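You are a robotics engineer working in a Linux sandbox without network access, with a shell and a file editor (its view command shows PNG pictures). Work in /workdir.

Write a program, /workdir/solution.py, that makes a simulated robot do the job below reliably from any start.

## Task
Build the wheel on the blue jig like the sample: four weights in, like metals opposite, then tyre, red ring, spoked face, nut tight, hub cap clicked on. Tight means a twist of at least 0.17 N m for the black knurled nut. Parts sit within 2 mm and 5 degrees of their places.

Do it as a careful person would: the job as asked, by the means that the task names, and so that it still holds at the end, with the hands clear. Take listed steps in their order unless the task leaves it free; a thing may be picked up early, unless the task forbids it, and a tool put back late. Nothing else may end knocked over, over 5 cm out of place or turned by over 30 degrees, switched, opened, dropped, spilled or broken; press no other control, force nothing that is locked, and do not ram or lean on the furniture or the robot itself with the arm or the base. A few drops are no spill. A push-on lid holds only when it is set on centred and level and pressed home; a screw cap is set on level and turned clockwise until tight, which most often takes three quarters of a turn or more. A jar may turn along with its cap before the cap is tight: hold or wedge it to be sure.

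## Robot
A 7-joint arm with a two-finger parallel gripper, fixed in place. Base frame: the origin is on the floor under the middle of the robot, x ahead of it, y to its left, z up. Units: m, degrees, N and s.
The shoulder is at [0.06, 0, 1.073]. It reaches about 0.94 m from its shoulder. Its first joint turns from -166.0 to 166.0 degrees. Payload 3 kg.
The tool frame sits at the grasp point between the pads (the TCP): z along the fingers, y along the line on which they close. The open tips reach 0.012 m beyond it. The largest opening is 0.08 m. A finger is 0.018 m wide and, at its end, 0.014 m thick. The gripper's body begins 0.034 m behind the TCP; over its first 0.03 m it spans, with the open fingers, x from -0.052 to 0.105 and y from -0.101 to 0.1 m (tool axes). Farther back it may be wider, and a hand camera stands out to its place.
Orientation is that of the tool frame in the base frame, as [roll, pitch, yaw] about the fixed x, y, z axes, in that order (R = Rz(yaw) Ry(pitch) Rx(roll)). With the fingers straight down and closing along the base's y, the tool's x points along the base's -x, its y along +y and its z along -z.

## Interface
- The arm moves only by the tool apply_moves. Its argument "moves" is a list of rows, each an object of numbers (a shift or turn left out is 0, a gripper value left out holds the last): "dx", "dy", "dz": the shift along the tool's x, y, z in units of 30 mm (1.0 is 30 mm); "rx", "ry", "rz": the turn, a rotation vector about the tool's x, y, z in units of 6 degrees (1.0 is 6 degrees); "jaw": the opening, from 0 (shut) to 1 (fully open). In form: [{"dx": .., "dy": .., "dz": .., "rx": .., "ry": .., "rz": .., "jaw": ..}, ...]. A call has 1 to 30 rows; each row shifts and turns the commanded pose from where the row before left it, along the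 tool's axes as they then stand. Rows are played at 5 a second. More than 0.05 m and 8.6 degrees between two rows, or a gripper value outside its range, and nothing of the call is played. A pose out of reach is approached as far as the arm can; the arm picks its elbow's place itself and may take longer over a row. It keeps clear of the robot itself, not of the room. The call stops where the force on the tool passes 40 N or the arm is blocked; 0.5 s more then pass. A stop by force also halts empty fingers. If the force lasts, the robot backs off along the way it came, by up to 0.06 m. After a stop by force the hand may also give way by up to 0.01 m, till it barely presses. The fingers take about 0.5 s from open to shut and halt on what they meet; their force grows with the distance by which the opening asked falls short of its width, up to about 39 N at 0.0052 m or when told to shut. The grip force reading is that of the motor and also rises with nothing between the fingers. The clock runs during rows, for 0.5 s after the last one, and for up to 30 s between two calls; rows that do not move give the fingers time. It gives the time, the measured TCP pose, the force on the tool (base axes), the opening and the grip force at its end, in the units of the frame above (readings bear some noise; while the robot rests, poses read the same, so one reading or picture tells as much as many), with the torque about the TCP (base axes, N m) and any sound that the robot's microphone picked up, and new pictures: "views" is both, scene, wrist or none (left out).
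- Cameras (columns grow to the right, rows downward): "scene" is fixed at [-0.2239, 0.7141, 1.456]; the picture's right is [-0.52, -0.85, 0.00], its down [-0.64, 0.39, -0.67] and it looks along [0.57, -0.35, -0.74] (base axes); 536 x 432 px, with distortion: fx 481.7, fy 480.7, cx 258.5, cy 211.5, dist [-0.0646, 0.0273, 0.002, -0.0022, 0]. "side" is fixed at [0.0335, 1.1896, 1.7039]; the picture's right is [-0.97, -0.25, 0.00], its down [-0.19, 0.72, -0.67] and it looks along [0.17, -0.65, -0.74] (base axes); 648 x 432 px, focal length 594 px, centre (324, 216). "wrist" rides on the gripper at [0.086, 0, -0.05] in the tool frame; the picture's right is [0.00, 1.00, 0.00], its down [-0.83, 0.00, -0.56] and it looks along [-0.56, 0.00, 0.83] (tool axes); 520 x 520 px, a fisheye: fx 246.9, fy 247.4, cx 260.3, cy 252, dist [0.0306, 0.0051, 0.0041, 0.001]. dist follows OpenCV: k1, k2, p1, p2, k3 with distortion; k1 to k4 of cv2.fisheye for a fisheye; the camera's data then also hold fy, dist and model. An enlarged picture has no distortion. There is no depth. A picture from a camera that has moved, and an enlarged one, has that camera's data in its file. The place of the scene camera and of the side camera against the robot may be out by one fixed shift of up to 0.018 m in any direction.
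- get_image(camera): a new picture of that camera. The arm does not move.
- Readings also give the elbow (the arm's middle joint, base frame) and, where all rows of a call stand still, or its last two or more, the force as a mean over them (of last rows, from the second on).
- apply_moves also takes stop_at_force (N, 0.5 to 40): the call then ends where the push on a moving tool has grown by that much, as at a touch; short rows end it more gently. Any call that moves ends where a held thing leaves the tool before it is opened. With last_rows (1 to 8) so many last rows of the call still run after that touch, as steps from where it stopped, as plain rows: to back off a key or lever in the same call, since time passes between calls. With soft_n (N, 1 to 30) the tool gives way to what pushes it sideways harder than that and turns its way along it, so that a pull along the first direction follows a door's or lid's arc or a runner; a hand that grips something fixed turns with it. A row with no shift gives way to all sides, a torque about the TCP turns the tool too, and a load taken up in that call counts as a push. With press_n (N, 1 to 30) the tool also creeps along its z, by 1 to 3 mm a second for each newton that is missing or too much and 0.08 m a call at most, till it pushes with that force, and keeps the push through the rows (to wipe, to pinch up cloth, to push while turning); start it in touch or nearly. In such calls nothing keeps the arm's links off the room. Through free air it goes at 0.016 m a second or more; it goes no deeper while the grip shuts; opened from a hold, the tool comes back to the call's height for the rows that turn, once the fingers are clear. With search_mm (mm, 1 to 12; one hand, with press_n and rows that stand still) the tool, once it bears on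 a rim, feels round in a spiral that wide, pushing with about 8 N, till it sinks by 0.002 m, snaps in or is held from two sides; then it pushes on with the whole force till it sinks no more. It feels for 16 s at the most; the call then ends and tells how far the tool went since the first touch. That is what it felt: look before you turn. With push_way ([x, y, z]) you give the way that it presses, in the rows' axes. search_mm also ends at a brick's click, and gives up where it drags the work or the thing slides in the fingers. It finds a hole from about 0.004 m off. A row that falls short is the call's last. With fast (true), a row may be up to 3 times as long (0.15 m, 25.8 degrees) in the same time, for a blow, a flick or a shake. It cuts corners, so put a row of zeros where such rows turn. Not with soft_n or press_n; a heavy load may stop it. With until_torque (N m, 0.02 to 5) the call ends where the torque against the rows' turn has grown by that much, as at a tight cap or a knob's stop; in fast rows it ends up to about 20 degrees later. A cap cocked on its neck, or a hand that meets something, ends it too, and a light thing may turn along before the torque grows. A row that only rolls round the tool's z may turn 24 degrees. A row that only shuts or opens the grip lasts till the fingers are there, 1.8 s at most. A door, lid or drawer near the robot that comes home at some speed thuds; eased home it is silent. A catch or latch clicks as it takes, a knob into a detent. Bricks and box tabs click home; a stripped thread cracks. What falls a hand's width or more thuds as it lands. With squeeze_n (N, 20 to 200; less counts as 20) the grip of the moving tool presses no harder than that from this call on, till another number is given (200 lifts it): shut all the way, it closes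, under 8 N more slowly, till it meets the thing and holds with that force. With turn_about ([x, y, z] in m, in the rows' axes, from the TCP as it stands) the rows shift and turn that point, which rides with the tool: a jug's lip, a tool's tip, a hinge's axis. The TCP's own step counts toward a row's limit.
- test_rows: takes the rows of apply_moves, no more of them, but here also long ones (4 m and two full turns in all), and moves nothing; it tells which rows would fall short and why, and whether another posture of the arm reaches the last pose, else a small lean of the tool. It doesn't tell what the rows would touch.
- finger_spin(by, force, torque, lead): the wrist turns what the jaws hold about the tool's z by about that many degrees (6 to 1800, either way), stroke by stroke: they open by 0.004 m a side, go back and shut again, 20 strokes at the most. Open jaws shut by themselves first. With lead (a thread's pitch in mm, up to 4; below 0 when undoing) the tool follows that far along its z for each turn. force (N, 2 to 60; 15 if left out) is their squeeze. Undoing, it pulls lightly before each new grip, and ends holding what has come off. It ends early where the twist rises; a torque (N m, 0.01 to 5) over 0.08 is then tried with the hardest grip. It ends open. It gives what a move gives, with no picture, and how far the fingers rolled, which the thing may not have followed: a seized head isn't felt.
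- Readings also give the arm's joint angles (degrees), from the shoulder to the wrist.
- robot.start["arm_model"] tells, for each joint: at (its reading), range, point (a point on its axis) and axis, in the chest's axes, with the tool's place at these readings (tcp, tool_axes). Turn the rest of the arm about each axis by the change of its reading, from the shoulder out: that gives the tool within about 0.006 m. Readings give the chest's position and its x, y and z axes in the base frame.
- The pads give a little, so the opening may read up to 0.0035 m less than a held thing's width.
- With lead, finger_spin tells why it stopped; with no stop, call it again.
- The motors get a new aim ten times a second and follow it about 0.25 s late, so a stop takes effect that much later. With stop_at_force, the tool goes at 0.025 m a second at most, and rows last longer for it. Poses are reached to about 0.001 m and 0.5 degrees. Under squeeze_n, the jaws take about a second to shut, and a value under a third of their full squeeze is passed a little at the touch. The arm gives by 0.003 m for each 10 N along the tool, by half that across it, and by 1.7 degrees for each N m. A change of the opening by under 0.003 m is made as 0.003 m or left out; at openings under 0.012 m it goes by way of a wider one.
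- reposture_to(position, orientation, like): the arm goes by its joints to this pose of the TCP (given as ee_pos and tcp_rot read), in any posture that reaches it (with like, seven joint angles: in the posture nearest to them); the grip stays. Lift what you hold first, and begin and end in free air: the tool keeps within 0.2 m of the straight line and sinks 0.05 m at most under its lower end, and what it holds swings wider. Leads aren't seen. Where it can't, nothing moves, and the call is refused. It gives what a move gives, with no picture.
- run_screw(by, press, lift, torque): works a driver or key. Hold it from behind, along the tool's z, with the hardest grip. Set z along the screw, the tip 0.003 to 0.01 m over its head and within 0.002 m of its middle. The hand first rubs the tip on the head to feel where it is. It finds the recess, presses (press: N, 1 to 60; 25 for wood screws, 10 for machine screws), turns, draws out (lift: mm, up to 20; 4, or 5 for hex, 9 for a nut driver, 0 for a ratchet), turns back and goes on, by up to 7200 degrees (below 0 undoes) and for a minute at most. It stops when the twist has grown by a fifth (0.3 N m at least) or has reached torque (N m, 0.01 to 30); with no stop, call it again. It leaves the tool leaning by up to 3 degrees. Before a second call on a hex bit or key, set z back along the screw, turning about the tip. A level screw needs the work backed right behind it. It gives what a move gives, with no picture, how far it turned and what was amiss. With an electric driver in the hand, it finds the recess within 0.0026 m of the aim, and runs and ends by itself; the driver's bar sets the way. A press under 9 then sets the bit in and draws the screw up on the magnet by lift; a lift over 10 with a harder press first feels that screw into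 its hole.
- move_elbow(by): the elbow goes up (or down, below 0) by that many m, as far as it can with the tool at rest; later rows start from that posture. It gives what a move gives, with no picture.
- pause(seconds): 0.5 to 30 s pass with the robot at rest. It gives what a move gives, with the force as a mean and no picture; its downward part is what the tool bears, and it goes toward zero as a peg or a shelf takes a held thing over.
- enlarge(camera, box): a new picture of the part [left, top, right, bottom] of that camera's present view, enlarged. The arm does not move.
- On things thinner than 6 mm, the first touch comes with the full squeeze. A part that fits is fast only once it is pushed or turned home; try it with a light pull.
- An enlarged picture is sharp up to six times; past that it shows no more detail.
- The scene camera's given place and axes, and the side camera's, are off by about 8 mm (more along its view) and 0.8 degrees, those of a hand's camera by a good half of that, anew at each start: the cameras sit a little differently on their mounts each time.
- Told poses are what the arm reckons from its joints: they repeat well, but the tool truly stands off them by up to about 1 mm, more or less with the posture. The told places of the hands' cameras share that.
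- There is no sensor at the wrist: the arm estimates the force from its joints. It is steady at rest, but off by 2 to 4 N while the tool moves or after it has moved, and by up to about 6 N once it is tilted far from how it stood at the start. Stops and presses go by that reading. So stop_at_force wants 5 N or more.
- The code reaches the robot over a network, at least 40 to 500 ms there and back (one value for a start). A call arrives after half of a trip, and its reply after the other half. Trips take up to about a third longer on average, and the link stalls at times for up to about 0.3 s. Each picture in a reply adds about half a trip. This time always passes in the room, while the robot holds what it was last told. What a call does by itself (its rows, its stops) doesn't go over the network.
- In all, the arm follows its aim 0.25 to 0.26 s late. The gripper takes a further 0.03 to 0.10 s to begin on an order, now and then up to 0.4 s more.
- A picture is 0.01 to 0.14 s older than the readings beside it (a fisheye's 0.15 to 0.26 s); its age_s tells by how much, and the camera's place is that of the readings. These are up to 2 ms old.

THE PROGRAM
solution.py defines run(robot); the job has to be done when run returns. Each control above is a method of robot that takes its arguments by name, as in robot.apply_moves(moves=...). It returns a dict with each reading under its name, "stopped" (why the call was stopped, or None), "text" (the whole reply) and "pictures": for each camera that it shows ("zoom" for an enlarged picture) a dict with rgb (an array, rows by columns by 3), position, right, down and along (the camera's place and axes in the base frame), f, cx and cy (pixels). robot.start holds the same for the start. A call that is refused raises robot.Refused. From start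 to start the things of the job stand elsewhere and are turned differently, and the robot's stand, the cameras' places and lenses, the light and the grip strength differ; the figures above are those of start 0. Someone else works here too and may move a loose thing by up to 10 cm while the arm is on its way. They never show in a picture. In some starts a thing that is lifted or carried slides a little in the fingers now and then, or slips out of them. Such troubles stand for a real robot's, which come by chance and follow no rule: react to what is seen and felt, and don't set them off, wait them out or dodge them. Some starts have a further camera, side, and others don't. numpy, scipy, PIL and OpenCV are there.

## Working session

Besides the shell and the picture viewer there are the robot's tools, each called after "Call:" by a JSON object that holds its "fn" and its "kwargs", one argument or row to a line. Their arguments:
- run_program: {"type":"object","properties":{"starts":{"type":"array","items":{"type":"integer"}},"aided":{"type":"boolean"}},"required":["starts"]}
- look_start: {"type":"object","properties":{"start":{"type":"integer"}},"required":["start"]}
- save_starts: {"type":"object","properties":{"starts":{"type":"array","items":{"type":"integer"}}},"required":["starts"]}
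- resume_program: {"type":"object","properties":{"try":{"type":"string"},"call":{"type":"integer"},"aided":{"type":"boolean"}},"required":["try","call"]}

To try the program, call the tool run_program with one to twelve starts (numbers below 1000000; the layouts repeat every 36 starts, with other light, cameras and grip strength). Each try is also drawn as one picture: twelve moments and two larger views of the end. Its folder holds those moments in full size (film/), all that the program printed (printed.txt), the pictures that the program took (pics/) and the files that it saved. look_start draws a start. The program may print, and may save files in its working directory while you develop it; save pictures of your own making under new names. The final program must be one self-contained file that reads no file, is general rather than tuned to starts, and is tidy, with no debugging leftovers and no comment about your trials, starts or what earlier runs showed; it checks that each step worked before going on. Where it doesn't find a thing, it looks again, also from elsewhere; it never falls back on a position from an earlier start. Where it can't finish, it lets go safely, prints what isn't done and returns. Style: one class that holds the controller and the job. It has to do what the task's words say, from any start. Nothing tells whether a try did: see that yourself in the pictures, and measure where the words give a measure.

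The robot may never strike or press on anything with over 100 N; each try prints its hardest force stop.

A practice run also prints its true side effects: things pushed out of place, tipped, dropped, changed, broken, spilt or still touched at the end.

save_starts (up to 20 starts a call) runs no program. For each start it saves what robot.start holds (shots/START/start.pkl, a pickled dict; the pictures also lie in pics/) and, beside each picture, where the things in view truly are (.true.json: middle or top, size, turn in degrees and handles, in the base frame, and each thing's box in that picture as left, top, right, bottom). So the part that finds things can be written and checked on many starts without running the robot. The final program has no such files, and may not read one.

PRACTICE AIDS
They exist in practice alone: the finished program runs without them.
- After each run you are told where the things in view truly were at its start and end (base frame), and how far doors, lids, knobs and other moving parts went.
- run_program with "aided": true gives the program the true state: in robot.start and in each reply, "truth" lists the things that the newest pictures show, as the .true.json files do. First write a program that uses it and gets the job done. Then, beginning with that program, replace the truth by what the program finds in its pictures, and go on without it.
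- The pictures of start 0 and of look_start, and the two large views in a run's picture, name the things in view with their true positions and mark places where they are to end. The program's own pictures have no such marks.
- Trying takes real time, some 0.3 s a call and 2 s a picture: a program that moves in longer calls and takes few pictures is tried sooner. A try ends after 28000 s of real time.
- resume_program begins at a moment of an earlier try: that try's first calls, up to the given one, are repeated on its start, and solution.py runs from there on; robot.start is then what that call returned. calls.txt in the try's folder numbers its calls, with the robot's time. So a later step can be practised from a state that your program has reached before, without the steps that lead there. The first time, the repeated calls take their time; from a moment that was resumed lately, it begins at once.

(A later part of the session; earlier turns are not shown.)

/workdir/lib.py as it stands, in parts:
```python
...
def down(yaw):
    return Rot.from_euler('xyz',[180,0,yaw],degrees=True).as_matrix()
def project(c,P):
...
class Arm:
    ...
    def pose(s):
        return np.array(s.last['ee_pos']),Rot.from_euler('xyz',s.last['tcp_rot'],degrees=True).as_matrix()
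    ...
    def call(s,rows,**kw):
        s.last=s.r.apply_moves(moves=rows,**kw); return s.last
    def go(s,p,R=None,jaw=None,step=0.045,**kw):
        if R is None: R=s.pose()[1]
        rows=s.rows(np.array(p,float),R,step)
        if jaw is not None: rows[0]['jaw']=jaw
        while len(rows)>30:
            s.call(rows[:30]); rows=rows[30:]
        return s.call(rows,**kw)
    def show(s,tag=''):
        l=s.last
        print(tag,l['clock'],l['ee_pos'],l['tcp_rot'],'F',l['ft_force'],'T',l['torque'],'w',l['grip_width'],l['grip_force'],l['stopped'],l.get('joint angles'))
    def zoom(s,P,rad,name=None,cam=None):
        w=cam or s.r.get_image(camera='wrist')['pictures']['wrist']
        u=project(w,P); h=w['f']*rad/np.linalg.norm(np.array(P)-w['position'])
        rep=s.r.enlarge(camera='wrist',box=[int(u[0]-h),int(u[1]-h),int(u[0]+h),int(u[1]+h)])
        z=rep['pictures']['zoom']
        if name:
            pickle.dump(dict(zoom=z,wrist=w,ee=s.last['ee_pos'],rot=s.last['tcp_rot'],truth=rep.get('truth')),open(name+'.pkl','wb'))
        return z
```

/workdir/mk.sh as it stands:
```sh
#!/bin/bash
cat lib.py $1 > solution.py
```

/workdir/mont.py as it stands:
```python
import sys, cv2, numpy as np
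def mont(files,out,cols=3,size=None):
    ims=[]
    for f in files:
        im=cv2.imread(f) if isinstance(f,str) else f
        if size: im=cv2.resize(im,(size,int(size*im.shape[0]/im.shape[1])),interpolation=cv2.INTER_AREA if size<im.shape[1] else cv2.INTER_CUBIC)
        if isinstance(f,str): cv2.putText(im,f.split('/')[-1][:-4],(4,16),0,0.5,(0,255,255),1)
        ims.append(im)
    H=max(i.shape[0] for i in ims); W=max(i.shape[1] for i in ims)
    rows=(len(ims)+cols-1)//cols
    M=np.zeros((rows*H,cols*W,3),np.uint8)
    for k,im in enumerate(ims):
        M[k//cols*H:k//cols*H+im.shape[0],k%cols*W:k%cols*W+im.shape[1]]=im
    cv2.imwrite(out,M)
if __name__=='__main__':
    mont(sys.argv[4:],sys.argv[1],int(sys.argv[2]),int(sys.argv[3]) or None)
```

View /workdir/tmp/a.png

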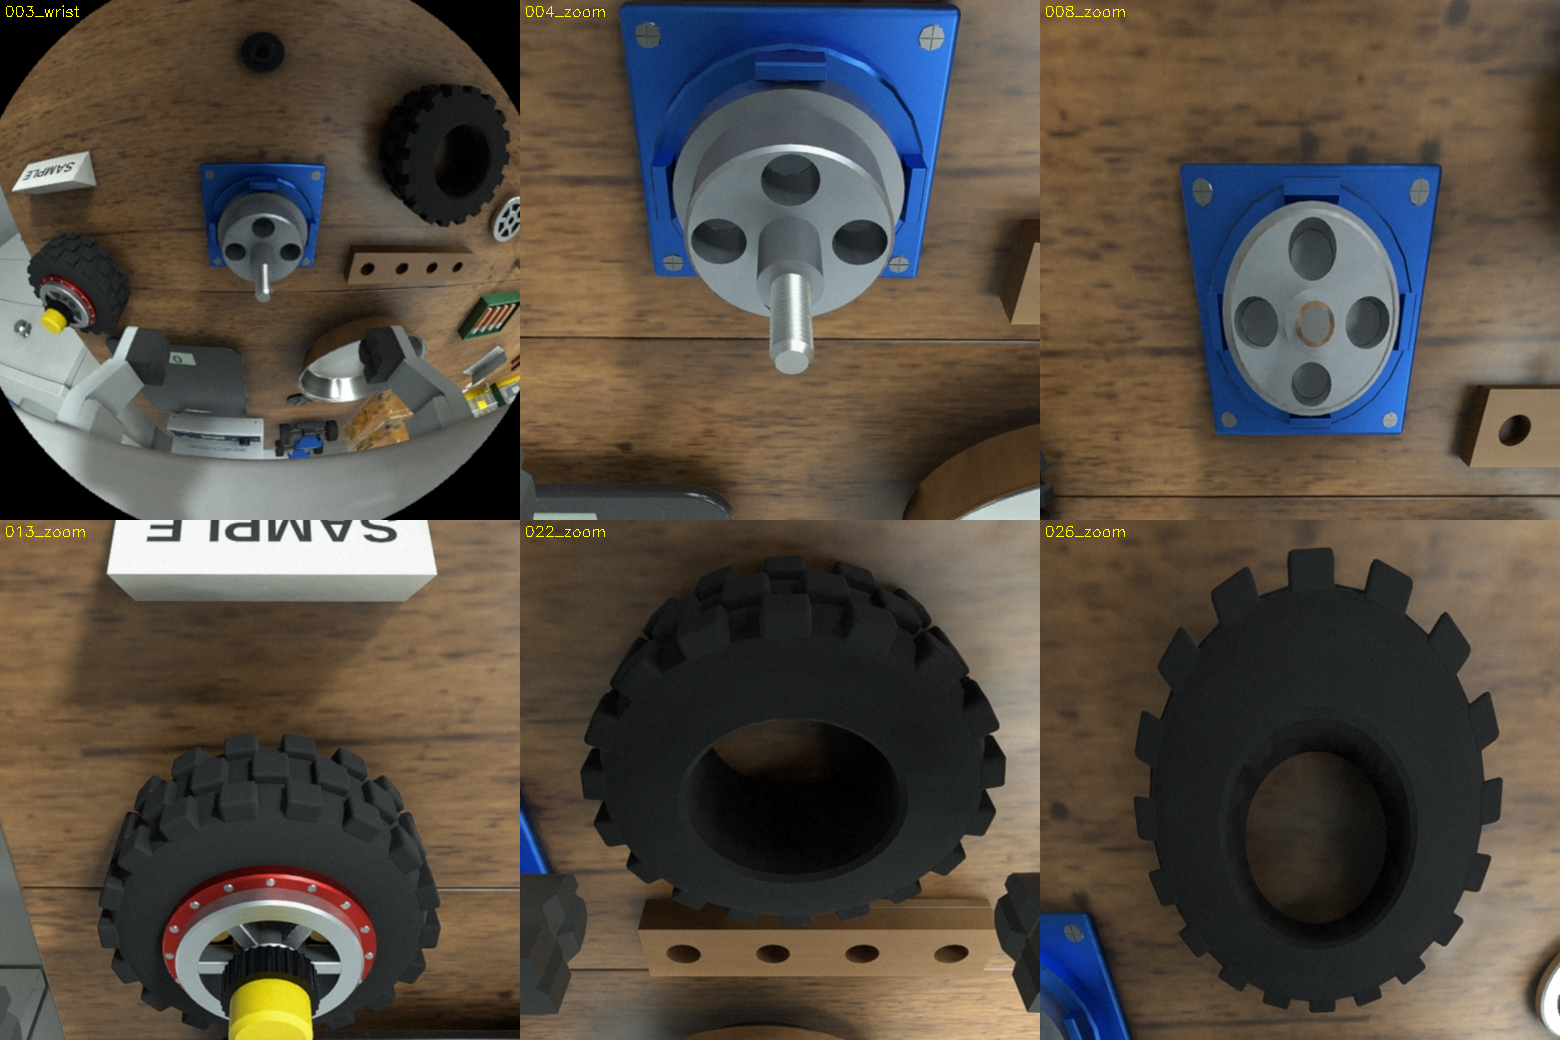

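View /workdir/tmp/b.png

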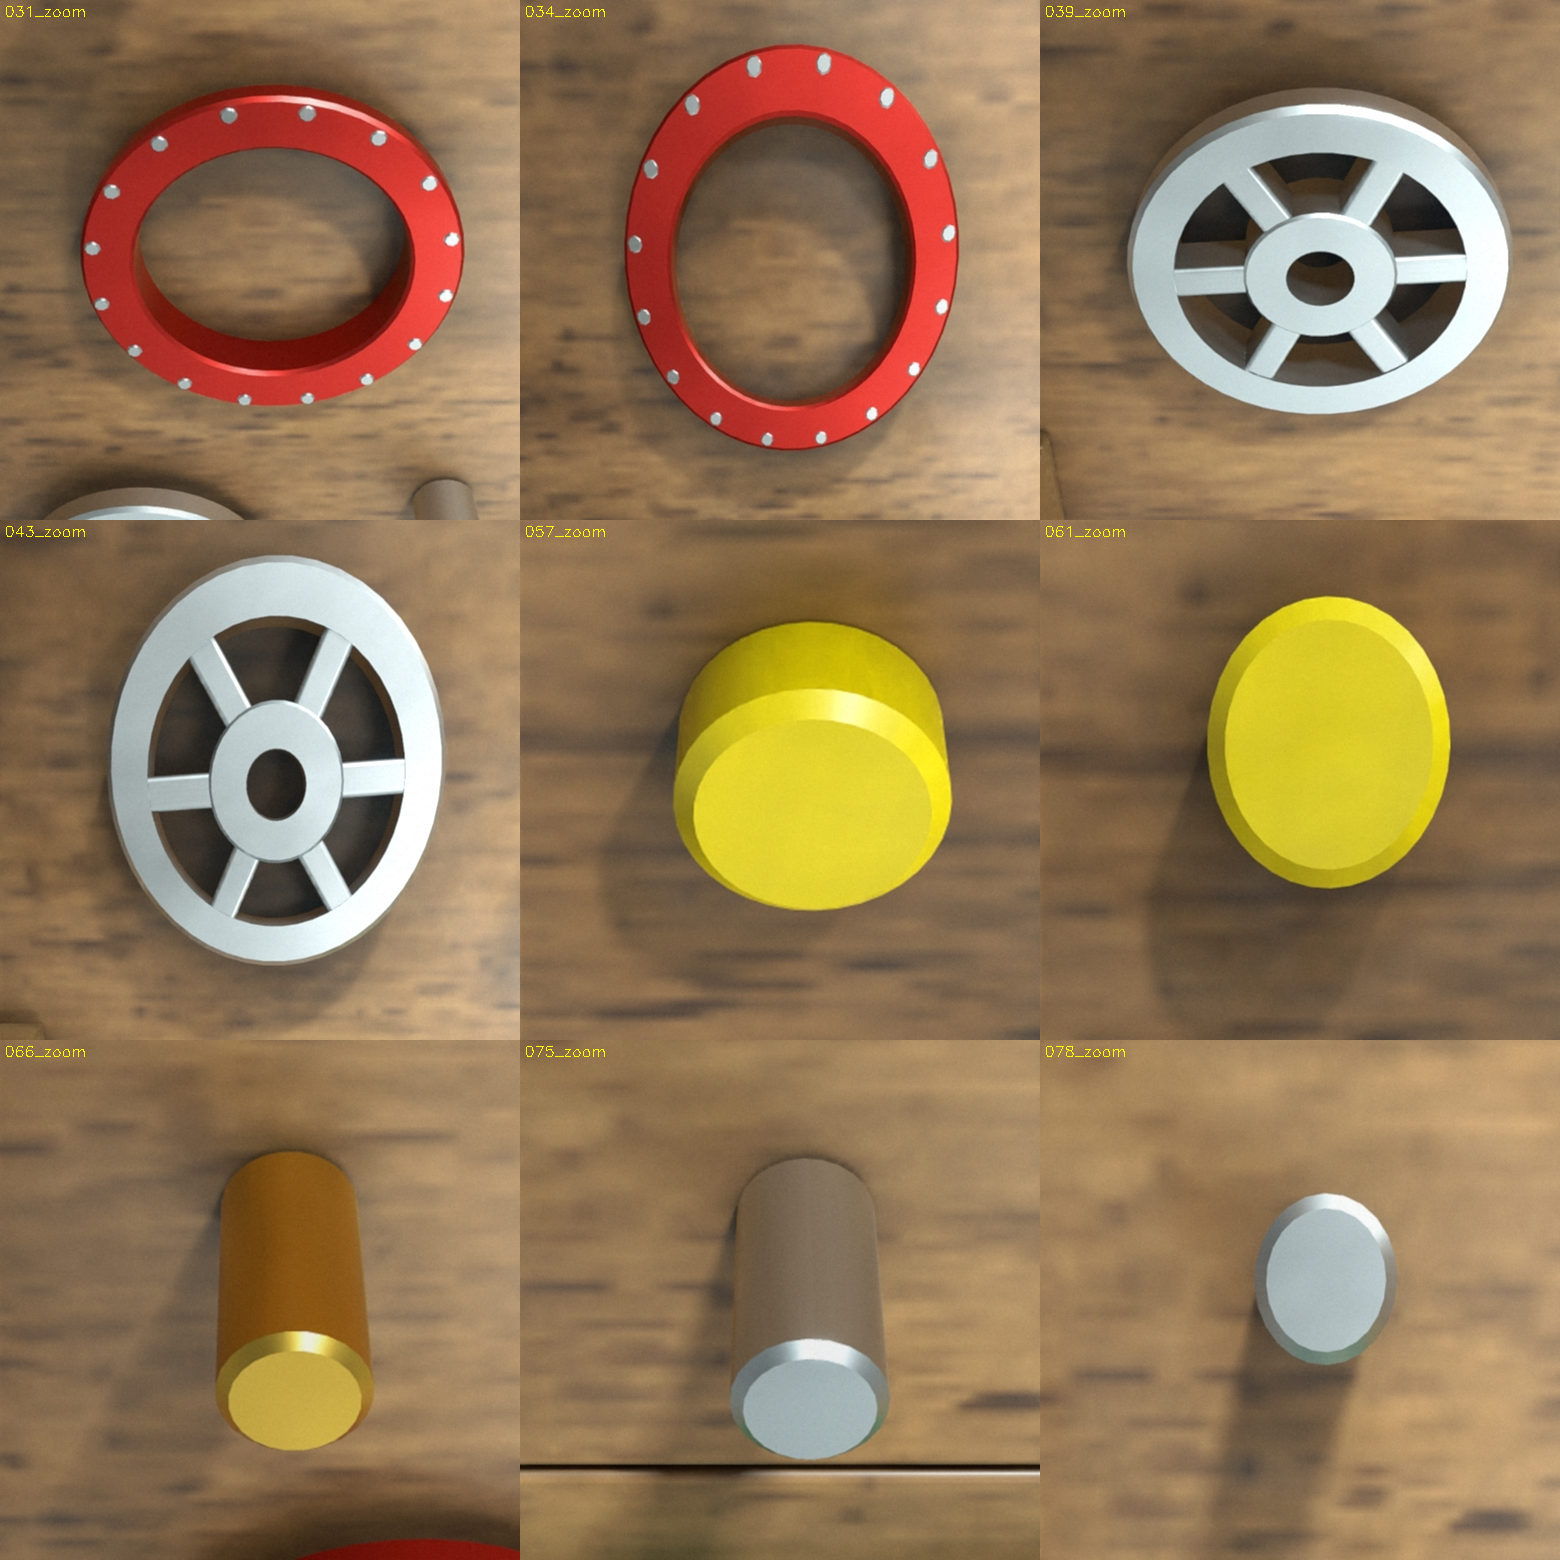

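```bash
cd /workdir; cat >> lib.py <<'EOF'
def rays(c,uv):
    uv=np.asarray(uv,float)
    a=(uv[...,0]-c['cx'])/c['f']; b=(uv[...,1]-c['cy'])/c.get('fy',c['f'])
    m=c.get('model')
    if m=='fisheye':
        td=np.hypot(a,b)+1e-12; t=td.copy(); k=c['dist']
        for _ in range(10): t=td/(1+k[0]*t**2+k[1]*t**4+k[2]*t**6+k[3]*t**8)
        x,y,z=a/td*np.sin(t),b/td*np.sin(t),np.cos(t)
    else:
        x,y=a,b
        if m=='radial':
            k1,k2,p1,p2,k3=c['dist']
            for _ in range(10):
                r2=x*x+y*y; g=1+k1*r2+k2*r2**2+k3*r2**3
                x,y=(a-2*p1*x*y-p2*(r2+2*x*x))/g,(b-p1*(r2+2*y*y)-2*p2*x*y)/g
        z=np.ones_like(x)
    d=x[...,None]*np.asarray(c['right'])+y[...,None]*np.asarray(c['down'])+z[...,None]*np.asarray(c['along'])
    return d/np.linalg.norm(d,axis=-1,keepdims=True)
def onplane(c,uv,z):
    d=rays(c,uv); p=np.asarray(c['position'])
    return p+d*((z-p[2])/d[...,2])[...,None]
def ortho(c,centre,half,res,z):
    n=int(2*half/res); g=(np.arange(n)-(n-1)/2)*res
    X,Y=np.meshgrid(centre[0]+g,centre[1]-g)
    uv=project(c,np.stack([X,Y,np.full_like(X,z)],-1)).astype(np.float32)
    return cv2.remap(c['rgb'],uv[...,0],uv[...,1],cv2.INTER_LINEAR)
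EOF
cat > t1.py <<'EOF'
from lib import *
import json
from mont import mont
ims=[]
for s in range(36):
    d=pickle.load(open(f'shots/{s}/start.pkl','rb'))
    out=[]
    for cam in ['scene','side']:
        c=d['pictures'][cam]
        o=ortho(c,[0.35,0.5],0.55,0.002,0.755)
        hsv=cv2.cvtColor(o,cv2.COLOR_RGB2HSV)
        m=((hsv[...,0]>100)&(hsv[...,0]<120)&(hsv[...,1]>150)&(hsv[...,2]>60)).astype(np.uint8)
        m=cv2.morphologyEx(m,cv2.MORPH_CLOSE,np.ones((5,5),np.uint8))
        n,l,st,ce=cv2.connectedComponentsWithStats(m)
        best=None
        for i in range(1,n):
            if st[i,4]>200:
                r=cv2.minAreaRect(np.argwhere(l==i)[:,::-1].astype(np.float32))
                if 30<min(r[1]) and max(r[1])<52:
                    p=(0.35+(r[0][0]-274.5)*0.002,0.5-(r[0][1]-274.5)*0.002)
                    out.append((round(p[0],3),round(p[1],3),round(np.hypot(p[0]-0.06,p[1]),3),round(r[2])))
        if cam=='side': ims.append(o[:,:,::-1].copy()); cv2.putText(ims[-1],str(s),(5,25),0,0.8,(0,255,255),2)
    print(s,out)
mont(ims[:12],'tmp/a.png',4,480)
EOF
python3 t1.py
```

```text
0 [(0.404, 0.621, np.float64(0.71), 90), (0.409, 0.612, np.float64(0.705), 90)]
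1 [(0.478, 0.687, np.float64(0.804), 90)]
2 [(0.329, 0.577, np.float64(0.637), 90)]
3 [(0.443, 0.673, np.float64(0.774), 90), (0.444, 0.67, np.float64(0.772), 90)]
4 [(0.397, 0.622, np.float64(0.707), 90), (0.389, 0.622, np.float64(0.704), 90)]
5 [(0.385, 0.771, np.float64(0.837), 90), (0.402, 0.769, np.float64(0.842), 90)]
6 [(0.396, 0.673, np.float64(0.752), 90), (0.396, 0.662, np.float64(0.742), 90)]
7 [(0.494, 0.655, np.float64(0.786), 90), (0.478, 0.665, np.float64(0.785), 90)]
8 [(0.381, 0.668, np.float64(0.741), 90), (0.398, 0.66, np.float64(0.742), 90)]
9 [(0.399, 0.668, np.float64(0.749), 0), (0.388, 0.664, np.float64(0.741), 90)]
10 [(0.511, 0.594, np.float64(0.746), 90), (0.489, 0.627, np.float64(0.76), 88)]
11 [(0.381, 0.724, np.float64(0.792), 90), (0.388, 0.717, np.float64(0.788), 90)]
12 [(0.39, 0.566, np.float64(0.655), 90), (0.379, 0.581, np.float64(0.663), 90)]
13 [(0.28, 0.586, np.float64(0.626), 45), (0.3, 0.585, np.float64(0.633), 47)]
14 [(0.481, 0.721, np.float64(0.835), 90), (0.5, 0.729, np.float64(0.851), 90)]
15 [(0.442, 0.695, np.float64(0.793), 90), (0.448, 0.661, np.float64(0.766), 90)]
16 [(0.341, 0.69, np.float64(0.745), 90), (0.332, 0.716, np.float64(0.766), 90)]
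17 [(0.38, 0.724, np.float64(0.792), 90), (0.386, 0.707, np.float64(0.779), 90)]
18 [(0.391, 0.612, np.float64(0.696), 88), (0.4, 0.615, np.float64(0.703), 90)]
19 [(0.494, 0.671, np.float64(0.799), 90), (0.488, 0.675, np.float64(0.799), 90)]
20 [(0.549, 0.61, np.float64(0.782), 90), (0.536, 0.61, np.float64(0.774), 90)]
21 [(0.398, 0.714, np.float64(0.79), 90), (0.404, 0.714, np.float64(0.793), 90)]
22 [(0.408, 0.72, np.float64(0.8), 90), (0.41, 0.713, np.float64(0.794), 90)]
23 [(0.448, 0.667, np.float64(0.772), 90), (0.44, 0.693, np.float64(0.79), 90)]
24 [(0.398, 0.652, np.float64(0.734), 90), (0.402, 0.662, np.float64(0.745), 90)]
25 [(0.46, 0.606, np.float64(0.726), 90), (0.427, 0.619, np.float64(0.72), 90)]
26 [(0.456, 0.765, np.float64(0.861), 90), (0.442, 0.783, np.float64(0.871), 90)]
27 [(0.545, 0.714, np.float64(0.863), 90)]
28 [(0.387, 0.736, np.float64(0.805), 90)]
29 [(0.792, 0.097, np.float64(0.738), 43)]
30 [(0.713, 0.164, np.float64(0.673), 45), (0.725, 0.177, np.float64(0.688), 45)]
31 [(0.395, 0.728, np.float64(0.801), 90), (0.387, 0.72, np.float64(0.791), 2)]
32 [(0.509, 0.635, np.float64(0.778), 90), (0.499, 0.621, np.float64(0.761), 90)]
33 [(0.55, 0.61, np.float64(0.782), 90), (0.547, 0.613, np.float64(0.783), 90)]
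34 [(0.537, 0.623, np.float64(0.785), 90), (0.547, 0.62, np.float64(0.788), 90)]
35 [(0.711, 0.161, np.float64(0.67), 45), (0.712, 0.148, np.float64(0.668), 45)]
```

View /workdir/tmp/a.png

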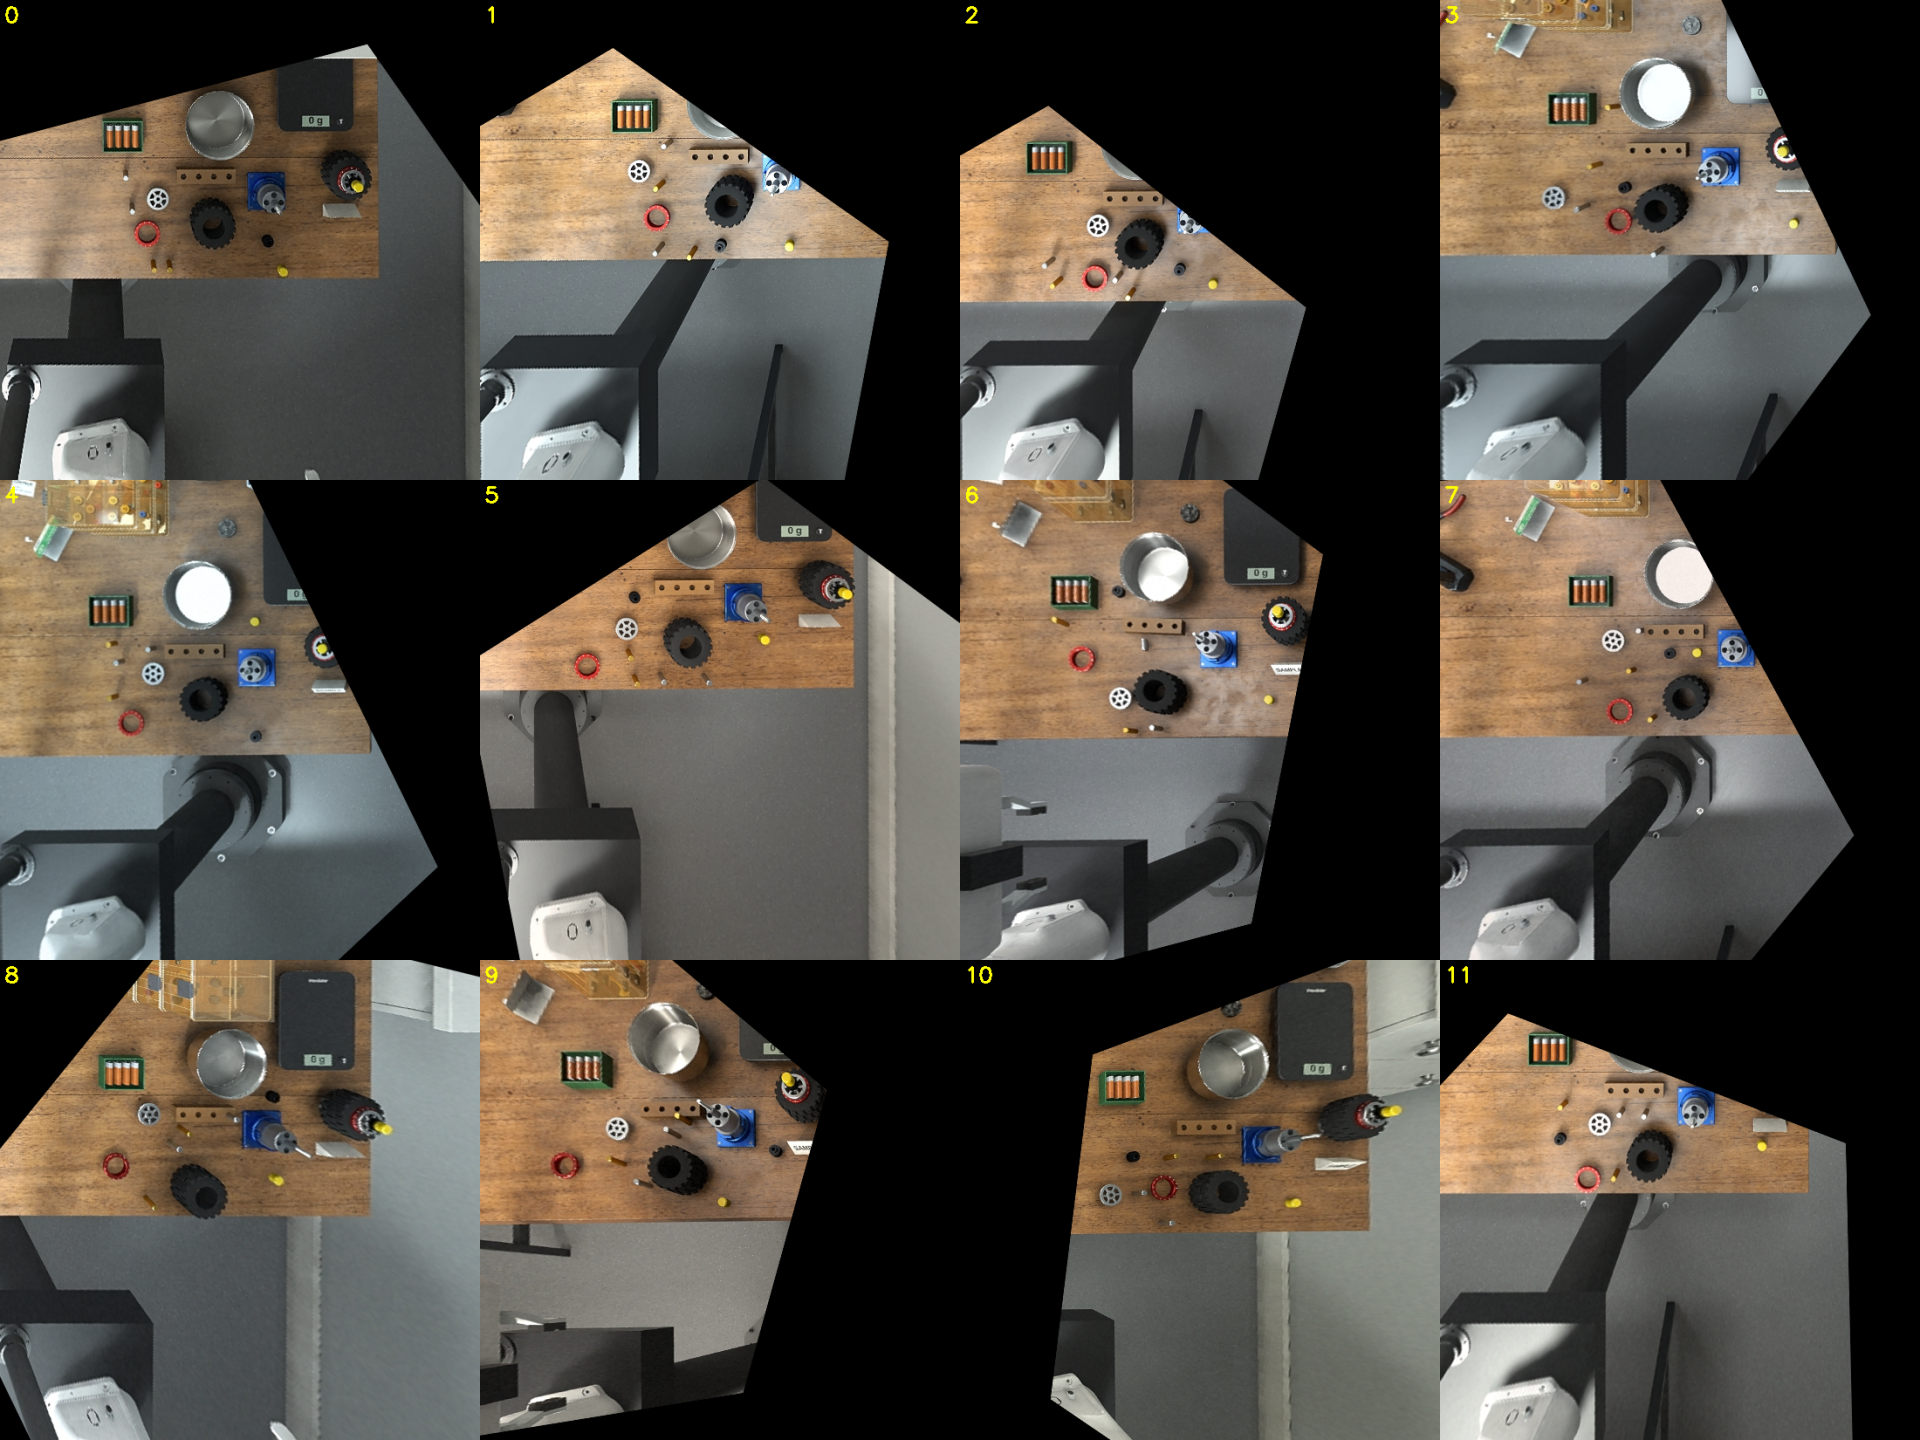

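```bash
cd /workdir; cat >> lib.py <<'EOF'
def tool(yaw,tilt=0.0):
    """x of the tool points along yaw; the fingers lean by tilt toward that way."""
    return down(yaw)@Rot.from_euler('y',tilt,degrees=True).as_matrix()
EOF
cat > e2.py <<'EOF'
def run(robot):
    a=Arm(robot)
    T=robot.start['truth']
    th={t['name']:np.array(t['centre']) for t in T}
    B=np.array([0.395-0.05,0.57,0.80]); 
    a.go([0.3,0.45,1.0],down(-90)); a.show()
    k=0
    def look(P,rad,yaw,tilt,back,name,side=0):
        R=tool(yaw,tilt)
        p=np.array(P)-R@np.array([side,0,back])
        r=a.go(p,R,views='wrist'); a.show(name); print('   want',p.round(4))
        a.zoom(P,rad,name,r['pictures']['wrist'])
    # the barrel from all round
    for i,(yaw,tilt) in enumerate([(-150,0),(-90,0),(-30,0),(20,0),(63,0),(63,30),(63,50)]):
        look(B,0.05,yaw,tilt,0.075,f'bar{i}')
    a.go([B[0],B[1],0.93],tool(63,20))
    S=B+[0.165,0.05,0.0]
    look(S,0.055,54,30,0.09,'sam0')
    look(S,0.03,54,30,0.09,'sam1')
    a.go([0.3,0.45,0.95],tool(55,20))
    N=th['black knurled nut']
    look(N,0.02,60,30,0.05,'nut0')
    look(N,0.02,60,0,0.04,'nut1')
    # settling tests
    p=np.array([0.3,0.45,0.9]); R=tool(55,20)
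    a.go(p,R); a.show('at')
    for d in [(0,0,0),(0,0,0),(0.0003,0,0),(0.0003,0,0),(0.0003,0,0),(-0.0003,0,0),(-0.0003,0,0),(0,0.0005,0),(0,-0.0005,0),(0,0,0.001),(0,0,-0.001)]:
        a.call([dict(dx=d[0]/0.03,dy=d[1]/0.03,dz=d[2]/0.03)]); l=a.last
        q,Q=a.pose()
        print(d,((R.T@(q-p))*1000).round(1),np.degrees(Rot.from_matrix(R.T@Q).as_rotvec()).round(2),l['ft_force'])
    a.go([0.3,0.45,0.95],down(-60))
    a.go([0.25,0.45,0.95],down(180))
    r=robot.get_image(camera='scene'); c=r['pictures']['scene']
    print(robot.test_rows(moves=[dict(dx=-10.0,dy=10.0)])['text'])
    print(robot.test_rows(moves=[dict(dx=-1.0,dy=1.0)]))
    a.go([0.25,0.45,0.97],down(-90))
    a.go([0.25,0.45,0.97],down(-10))
    a.go([0.25,0.45,0.97],down(-90))
    a.go([0.25,0.45,0.97],down(180))
    for cam in ['scene','side']:
        c=robot.get_image(camera=cam)['pictures'][cam]
        u=project(c,[0.25,0.45,1.0]); h=65
        try: robot.enlarge(camera=cam,box=[int(u[0]-h),int(u[1]-h),int(u[0]+h),int(u[1]+h)])
        except robot.Refused as e: print(e)
    r=a.call([dict(jaw=0.15)]*3,views='wrist'); a.show()
    a.zoom(np.array([0.25,0.45,0.97]),0.04,'fing',r['pictures']['wrist'])
EOF
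./mk.sh e2.py
```

```text
(no output)
```

Call:
{"fn": "run_program", "kwargs": {
  "starts": [2],
  "aided": true
}}

```text
start 2: the program ran to its end; ended at 74 s after 52 calls; force stops 0; side effects: none; picture: runs/004_start2/film.png
truly, at the start (base frame, m): brass wheel weight middle [0.038, 0.423, 0.763], turned 107.0 degrees; brass wheel weight middle [0.202, 0.397, 0.763], turned -120.0 degrees; steel wheel weight middle [0.021, 0.467, 0.763], turned 118.0 degrees; steel wheel weight middle [0.174, 0.435, 0.763], turned 39.0 degrees; knobbly crawler tyre middle [0.226, 0.511, 0.768], turned -89.0 degrees; red bead ring middle [0.118, 0.426, 0.754], turned 8.0 degrees; spoked wheel face middle [0.127, 0.546, 0.754], turned -107.0 degrees; black knurled nut middle [0.309, 0.446, 0.757], turned -159.0 degrees; yellow hub cap middle [0.384, 0.413, 0.755], turned 64.0 degrees; fresh cell middle [-0.009, 0.7, 0.759], turned 0.0 degrees; fresh cell middle [0.011, 0.7, 0.759], turned 0.0 degrees; fresh cell middle [0.029, 0.7, 0.759], turned 0.0 degrees; cell tray middle [0.02, 0.7, 0.759], turned 0.0 degrees; fresh cell middle [0.048, 0.7, 0.759], turned 0.0 degrees; wooden weight block middle [0.207, 0.608, 0.756], turned 0.0 degrees
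truly, at the end (base frame, m): brass wheel weight middle [0.038, 0.423, 0.763], turned 107.0 degrees; brass wheel weight middle [0.202, 0.397, 0.763], turned -120.0 degrees; steel wheel weight middle [0.021, 0.467, 0.763], turned 118.0 degrees; steel wheel weight middle [0.174, 0.435, 0.763], turned 39.0 degrees; knobbly crawler tyre middle [0.226, 0.511, 0.768], turned -89.0 degrees; red bead ring middle [0.118, 0.426, 0.754], turned 8.0 degrees; spoked wheel face middle [0.127, 0.546, 0.754], turned -107.0 degrees; black knurled nut middle [0.309, 0.446, 0.757], turned -159.0 degrees; yellow hub cap middle [0.384, 0.413, 0.755], turned 64.0 degrees; grey rim barrel middle [0.345, 0.57, 0.799], turned 0.0 degrees; wooden weight block middle [0.207, 0.608, 0.756], turned 0.0 degrees; sample sign middle [0.51, 0.525, 0.763], turned 0.0 degrees; steel parts dish middle [0.23, 0.735, 0.771], turned 0.0 degrees; finished sample wheel middle [0.51, 0.62, 0.788], turned 0.0 degrees; fresh cell middle [0.048, 0.7, 0.759], turned 0.0 degrees; fresh cell middle [0.029, 0.7, 0.759], turned 0.0 degrees
truly, parts that move: parts scale tare button slides from 0 (shut) to 2 (open) mm: -0 at the start, -0 to -0 on the way, -0 at the end
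brass wheel weight', 'centre': [0.038, 0.423, 0.763], 'size': [0.012, 0.012, 0.026], 'yaw': 107.0, 'tilt': 0, 'foot_top_z': [0.75, 0.776]}, {'name': 'brass wheel weight', 'centre': [0.202, 0.397, 0.763], 'size': [0.012, 0.012, 0.026], 'yaw': -120.0, 'tilt': 0, 'foot_top_z': [0.75, 0.776]}, {'name': 'steel wheel weight', 'centre': [0.021, 0.467, 0.763], 'size': [0.012, 0.012, 0.026], 'yaw': 118.0, 'tilt': 0, 'foot_top_z': [0.75, 0.776]}, {'name': 'steel wheel weight', 'centre': [0.174, 0.435, 0.763], 'size': [0.012, 0.012, 0.026], 'yaw': 39.0, 'tilt': 0, 'foot_top_z': [0.75, 0.776]}, {'name': 'knobbly crawler tyre', 'centre': [0.226, 0.511, 0.768], 'size': [0.096, 0.096, 0.036], 'yaw': -89.0, 'tilt': 0, 'foot_top_z': [0.75, 0.786]}, {'name': 'red bead ring', 'centre': [0.118, 0.426, 0.754], 'size': [0.058, 0.058, 0.008], 'yaw': 8.0, 'tilt': 0, 'foot_top_z': [0.75, 0.758]}, {'name': 'spoked wheel face', 'centre': [0.127, 0.546, 0.754], 'size': [0.05, 0.05, 0.009], 'yaw': -107.0, 'tilt': 0, 'foot_top_z': [0.75, 0.759]}, {'name': 'black knurled nut', 'centre': [0.309, 0.446, 0.757], 'size': [0.025, 0.025, 0.014], 'yaw': -159.0, 'tilt': 0, 'foot_top_z': [0.75, 0.763]}, {'name': 'yellow hub cap', 'centre': [0.384, 0.413, 0.755], 'size': [0.02, 0.02, 0.011], 'yaw': 64.0, 'tilt': 0, 'foot_top_z': [0.75, 0.761]}, {'name': 'grey rim barrel', 'centre': [0.345, 0.57, 0.799], 'size': [0.058, 0.058, 0.066], 'yaw': 0.0, 'tilt': 0, 'foot_top_z': [0.766, 0.832]}, {'name': 'wooden weight block', 'centre': [0.207, 0.608, 0.756], 'size': [0.132, 0.032, 0.013], 'yaw': 0.0, 'tilt': 0, 'foot_top_z': [0.75, 0.763]}, {'name': 'sample sign', 'centre': [0.51, 0.525, 0.763], 'size': [0.072, 0.028, 0.026], 'yaw': 0.0, 'tilt': 0, 'foot_top_z': [0.75, 0.776]}, {'name': 'steel parts dish', 'centre': [0.23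, 0.735, 0.771], 'size': [0.15, 0.146, 0.042], 'yaw': 0.0, 'tilt': 0, 'foot_top_z': [0.75, 0.792]}, {'name': 'finished sample wheel', 'centre': [0.51, 0.62, 0.788], 'size': [0.096, 0.096, 0.076], 'yaw': 0.0, 'tilt': 0, 'foot_top_z': [0.75, 0.826]}, {'name': 'fresh cell', 'centre': [0.048, 0.7, 0.759], 'size': [0.014, 0.05, 0.014], 'yaw': 0.0, 'tilt': 0, 'foot_top_z': [0.752, 0.767]}, {'name': 'fresh cell', 'centre': [0.029, 0.7, 0.759], 'size': [0.014, 0.05, 0.014], 'yaw': 0.0, 'tilt': 0, 'foot_top_z': [0.752, 0.767]}], 'pictures': {}}
 73.0 [0.2498, 0.4499, 0.9708] [-180.0, -0.2, -179.7] F [1.3, -1.1, 1.1] T [0.19, 0.07, 0.07] w 0.012 0.0 None [-0.8, -5.4, 67.8, 137.0, 7.3, 45.3, 61.5]
```

```bash
cd /workdir; R=$(ls -d runs/*|tail -1); echo $R; cut -c1-250 $R/printed.txt; ls $R/pics | grep zoom.png
```

```text
runs/004_start2
 3.1 [0.3005, 0.4498, 1.0003] [179.9, 0.2, -89.9] F [-0.5, 0.4, 1.6] T [-0.12, -0.1, 0.06] w 0.08 0.0 None [45.3, -1.5, 16.5, 131.5, 0.9, 49.8, -28.9]
bar0 5.5 [0.3446, 0.5699, 0.8739] [-179.7, -0.1, -150.2] F [-0.5, 0.6, 0.2] T [-0.08, -0.12, 0.03] w 0.08 0.1 None [54.9, 30.1, 9.2, 107.3, -7.0, 43.4, 38.1]
   want [0.345 0.57  0.875]
bar1 8.6 [0.3448, 0.5691, 0.8751] [-180.0, -0.1, -90.0] F [-1.0, -0.4, 0.2] T [0.08, -0.18, 0.06] w 0.08 0.0 None [45.9, 31.0, 18.9, 107.4, -14.0, 44.0, -17.6]
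   want [0.345 0.57  0.875]
bar2 11.7 [0.3451, 0.5705, 0.8751] [180.0, -0.1, -29.5] F [-0.1, 0.6, 1.8] T [-0.11, 0.0, 0.03] w 0.08 0.0 None [35.8, 33.6, 29.9, 106.7, -22.8, 45.6, -72.6]
   want [0.345 0.57  0.875]
bar3 14.5 [0.3454, 0.5701, 0.8749] [-179.8, -0.1, 19.7] F [0.0, -0.3, 0.3] T [-0.07, -0.02, 0.17] w 0.08 0.0 None [28.0, 36.8, 38.8, 106.3, -30.4, 47.5, -117.3]
   want [0.345 0.57  0.875]
bar4 17.2 [0.3445, 0.5696, 0.8753] [-180.0, -0.2, 63.0] F [-0.1, -0.3, 0.5] T [0.04, -0.08, 0.01] w 0.08 0.1 None [21.9, 40.3, 46.2, 106.0, -37.4, 50.0, -156.6]
   want [0.345 0.57  0.875]
bar5 19.7 [0.3281, 0.5364, 0.8646] [-180.0, -30.0, 62.8] F [2.1, 0.3, 1.8] T [-0.11, 0.21, 0.11] w 0.08 0.0 None [38.4, 27.0, 16.3, 124.2, -81.3, 1.5, -110.8]
   want [0.328  0.5366 0.865 ]
bar6 22.0 [0.3182, 0.5188, 0.8491] [-179.6, -49.9, 62.9] F [2.0, 0.2, 0.3] T [-0.13, 0.12, 0.06] w 0.08 0.0 None [16.8, 32.1, 42.6, 125.8, -160.3, 21.4, -39.8]
   want [0.3189 0.5188 0.8482]
sam0 26.7 [0.4838, 0.5831, 0.8784] [179.7, -29.7, 54.4] F [-0.3, 0.3, 0.4] T [0.01, -0.04, 0.0] w 0.08 0.1 None [7.2, 52.8, 51.0, 101.2, -79.8, 28.6, -130.8]
   want [0.4835 0.5836 0.8779]
sam1 28.3 [0.4839, 0.5834, 0.8779] [-179.9, -30.4, 53.7] F [0.0, 0.8, 0.4] T [0.01, 0.0, 0.0] w 0.08 0.0 None [7.3, 52.7, 50.6, 101.3, -80.7, 27.8, -129.3]
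   want [0.4835 0.5836 0.8779]
nut0 32.8 [0.2958, 0.4238, 0.8012] [-179.3, -29.8, 59.8] F [0.9, 0.5, 0.7] T [-0.15, 0.18, 0.02] w 0.08 0.1 None [-5.6, 40.3, 53.8, 138.0, -127.0, 22.3, -82.7]
   want [0.2965 0.4243 0.8003]
nut1 35.0 [0.3087, 0.4467, 0.7973] [179.9, 0.1, 60.4] F [-0.4, -0.3, 1.5] T [0.01, -0.05, -0.04] w 0.08 0.0 None [2.5, 41.8, 53.9, 129.5, -58.9, 39.2, -140.1]
   want [0.309 0.446 0.797]
at 37.1 [0.3, 0.4495, 0.8998] [-180.0, -20.0, 54.8] F [0.0, -0.2, -0.5] T [0.08, -0.05, 0.07] w 0.08 0.1 None [-9.6, 19.5, 64.6, 142.3, -63.7, 18.1, -124.6]
(0, 0, 0) [-0.3  0.2 -0.2] [-0.13  0.1   0.09] [-0.4, -0.3, -0.2]
(0, 0, 0) [-0.3  0.2 -0.2] [-0.13  0.1   0.09] [-0.2, -0.1, -0.2]
(0.0003, 0, 0) [-0.3  0.2 -0.2] [-0.13  0.1   0.09] [-0.2, -0.1, -0.2]
(0.0003, 0, 0) [ 0.5 -0.   0.2] [-0.13 -0.    0.09] [0.2, -0.1, -0.2]
(0.0003, 0, 0) [ 0.5  0.  -0. ] [-0.13  0.1   0.09] [0.0, -0.2, -0.4]
(-0.0003, 0, 0) [0.5 0.  0.1] [-0.13  0.1   0.09] [0.2, -0.1, -0.2]
(-0.0003, 0, 0) [0.5 0.  0.1] [-0.13  0.1   0.09] [0.2, -0.1, -0.2]
(0, 0.0005, 0) [0.5 0.  0.1] [-0.13  0.1   0.09] [0.2, 0.0, -0.2]
(0, -0.0005, 0) [0.5 0.  0.1] [-0.13  0.1   0.09] [0.2, 0.0, -0.1]
(0, 0, 0.001) [ 0.4 -0.   1.1] [-0.1  0.1  0. ] [0.2, -0.1, 0.5]
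(0, 0, -0.001) [ 0.9  0.2 -0.3] [-0.13  0.1   0.09] [0.0, -0.4, 0.7]
would fall short: row 1 (row 1: the arm is stretched; short by 0.095 m and 0.0 degrees; no clear posture reaches the last pose from here)
{'stopped': None, 'text': 'every row is in reach', 'every row is in reach': '', 'truth': [{'name': 'brass wheel weight', 'centre': [0.038, 0.423, 0.763], 'size': [0.012, 0.012, 0.026], 'yaw': 107.0, 'tilt': 0, 'foot_top_z': [0.75, 0.776]}, {'name': '
 73.0 [0.2498, 0.4499, 0.9708] [-180.0, -0.2, -179.7] F [1.3, -1.1, 1.1] T [0.19, 0.07, 0.07] w 0.012 0.0 None [-0.8, -5.4, 67.8, 137.0, 7.3, 45.3, 61.5]
004_zoom.png
006_zoom.png
009_zoom.png
011_zoom.png
014_zoom.png
016_zoom.png
018_zoom.png
022_zoom.png
025_zoom.png
028_zoom.png
031_zoom.png
059_zoom.png
061_zoom.png
063_zoom.png
```

```bash
cd /workdir; P=runs/004_start2/pics; python3 mont.py tmp/a.png 3 0 $P/016_zoom.png $P/018_zoom.png $P/022_zoom.png $P/025_zoom.png $P/028_zoom.png $P/031_zoom.png $P/059_zoom.png $P/061_zoom.png $P/063_zoom.png
```

```text
(no output)
```

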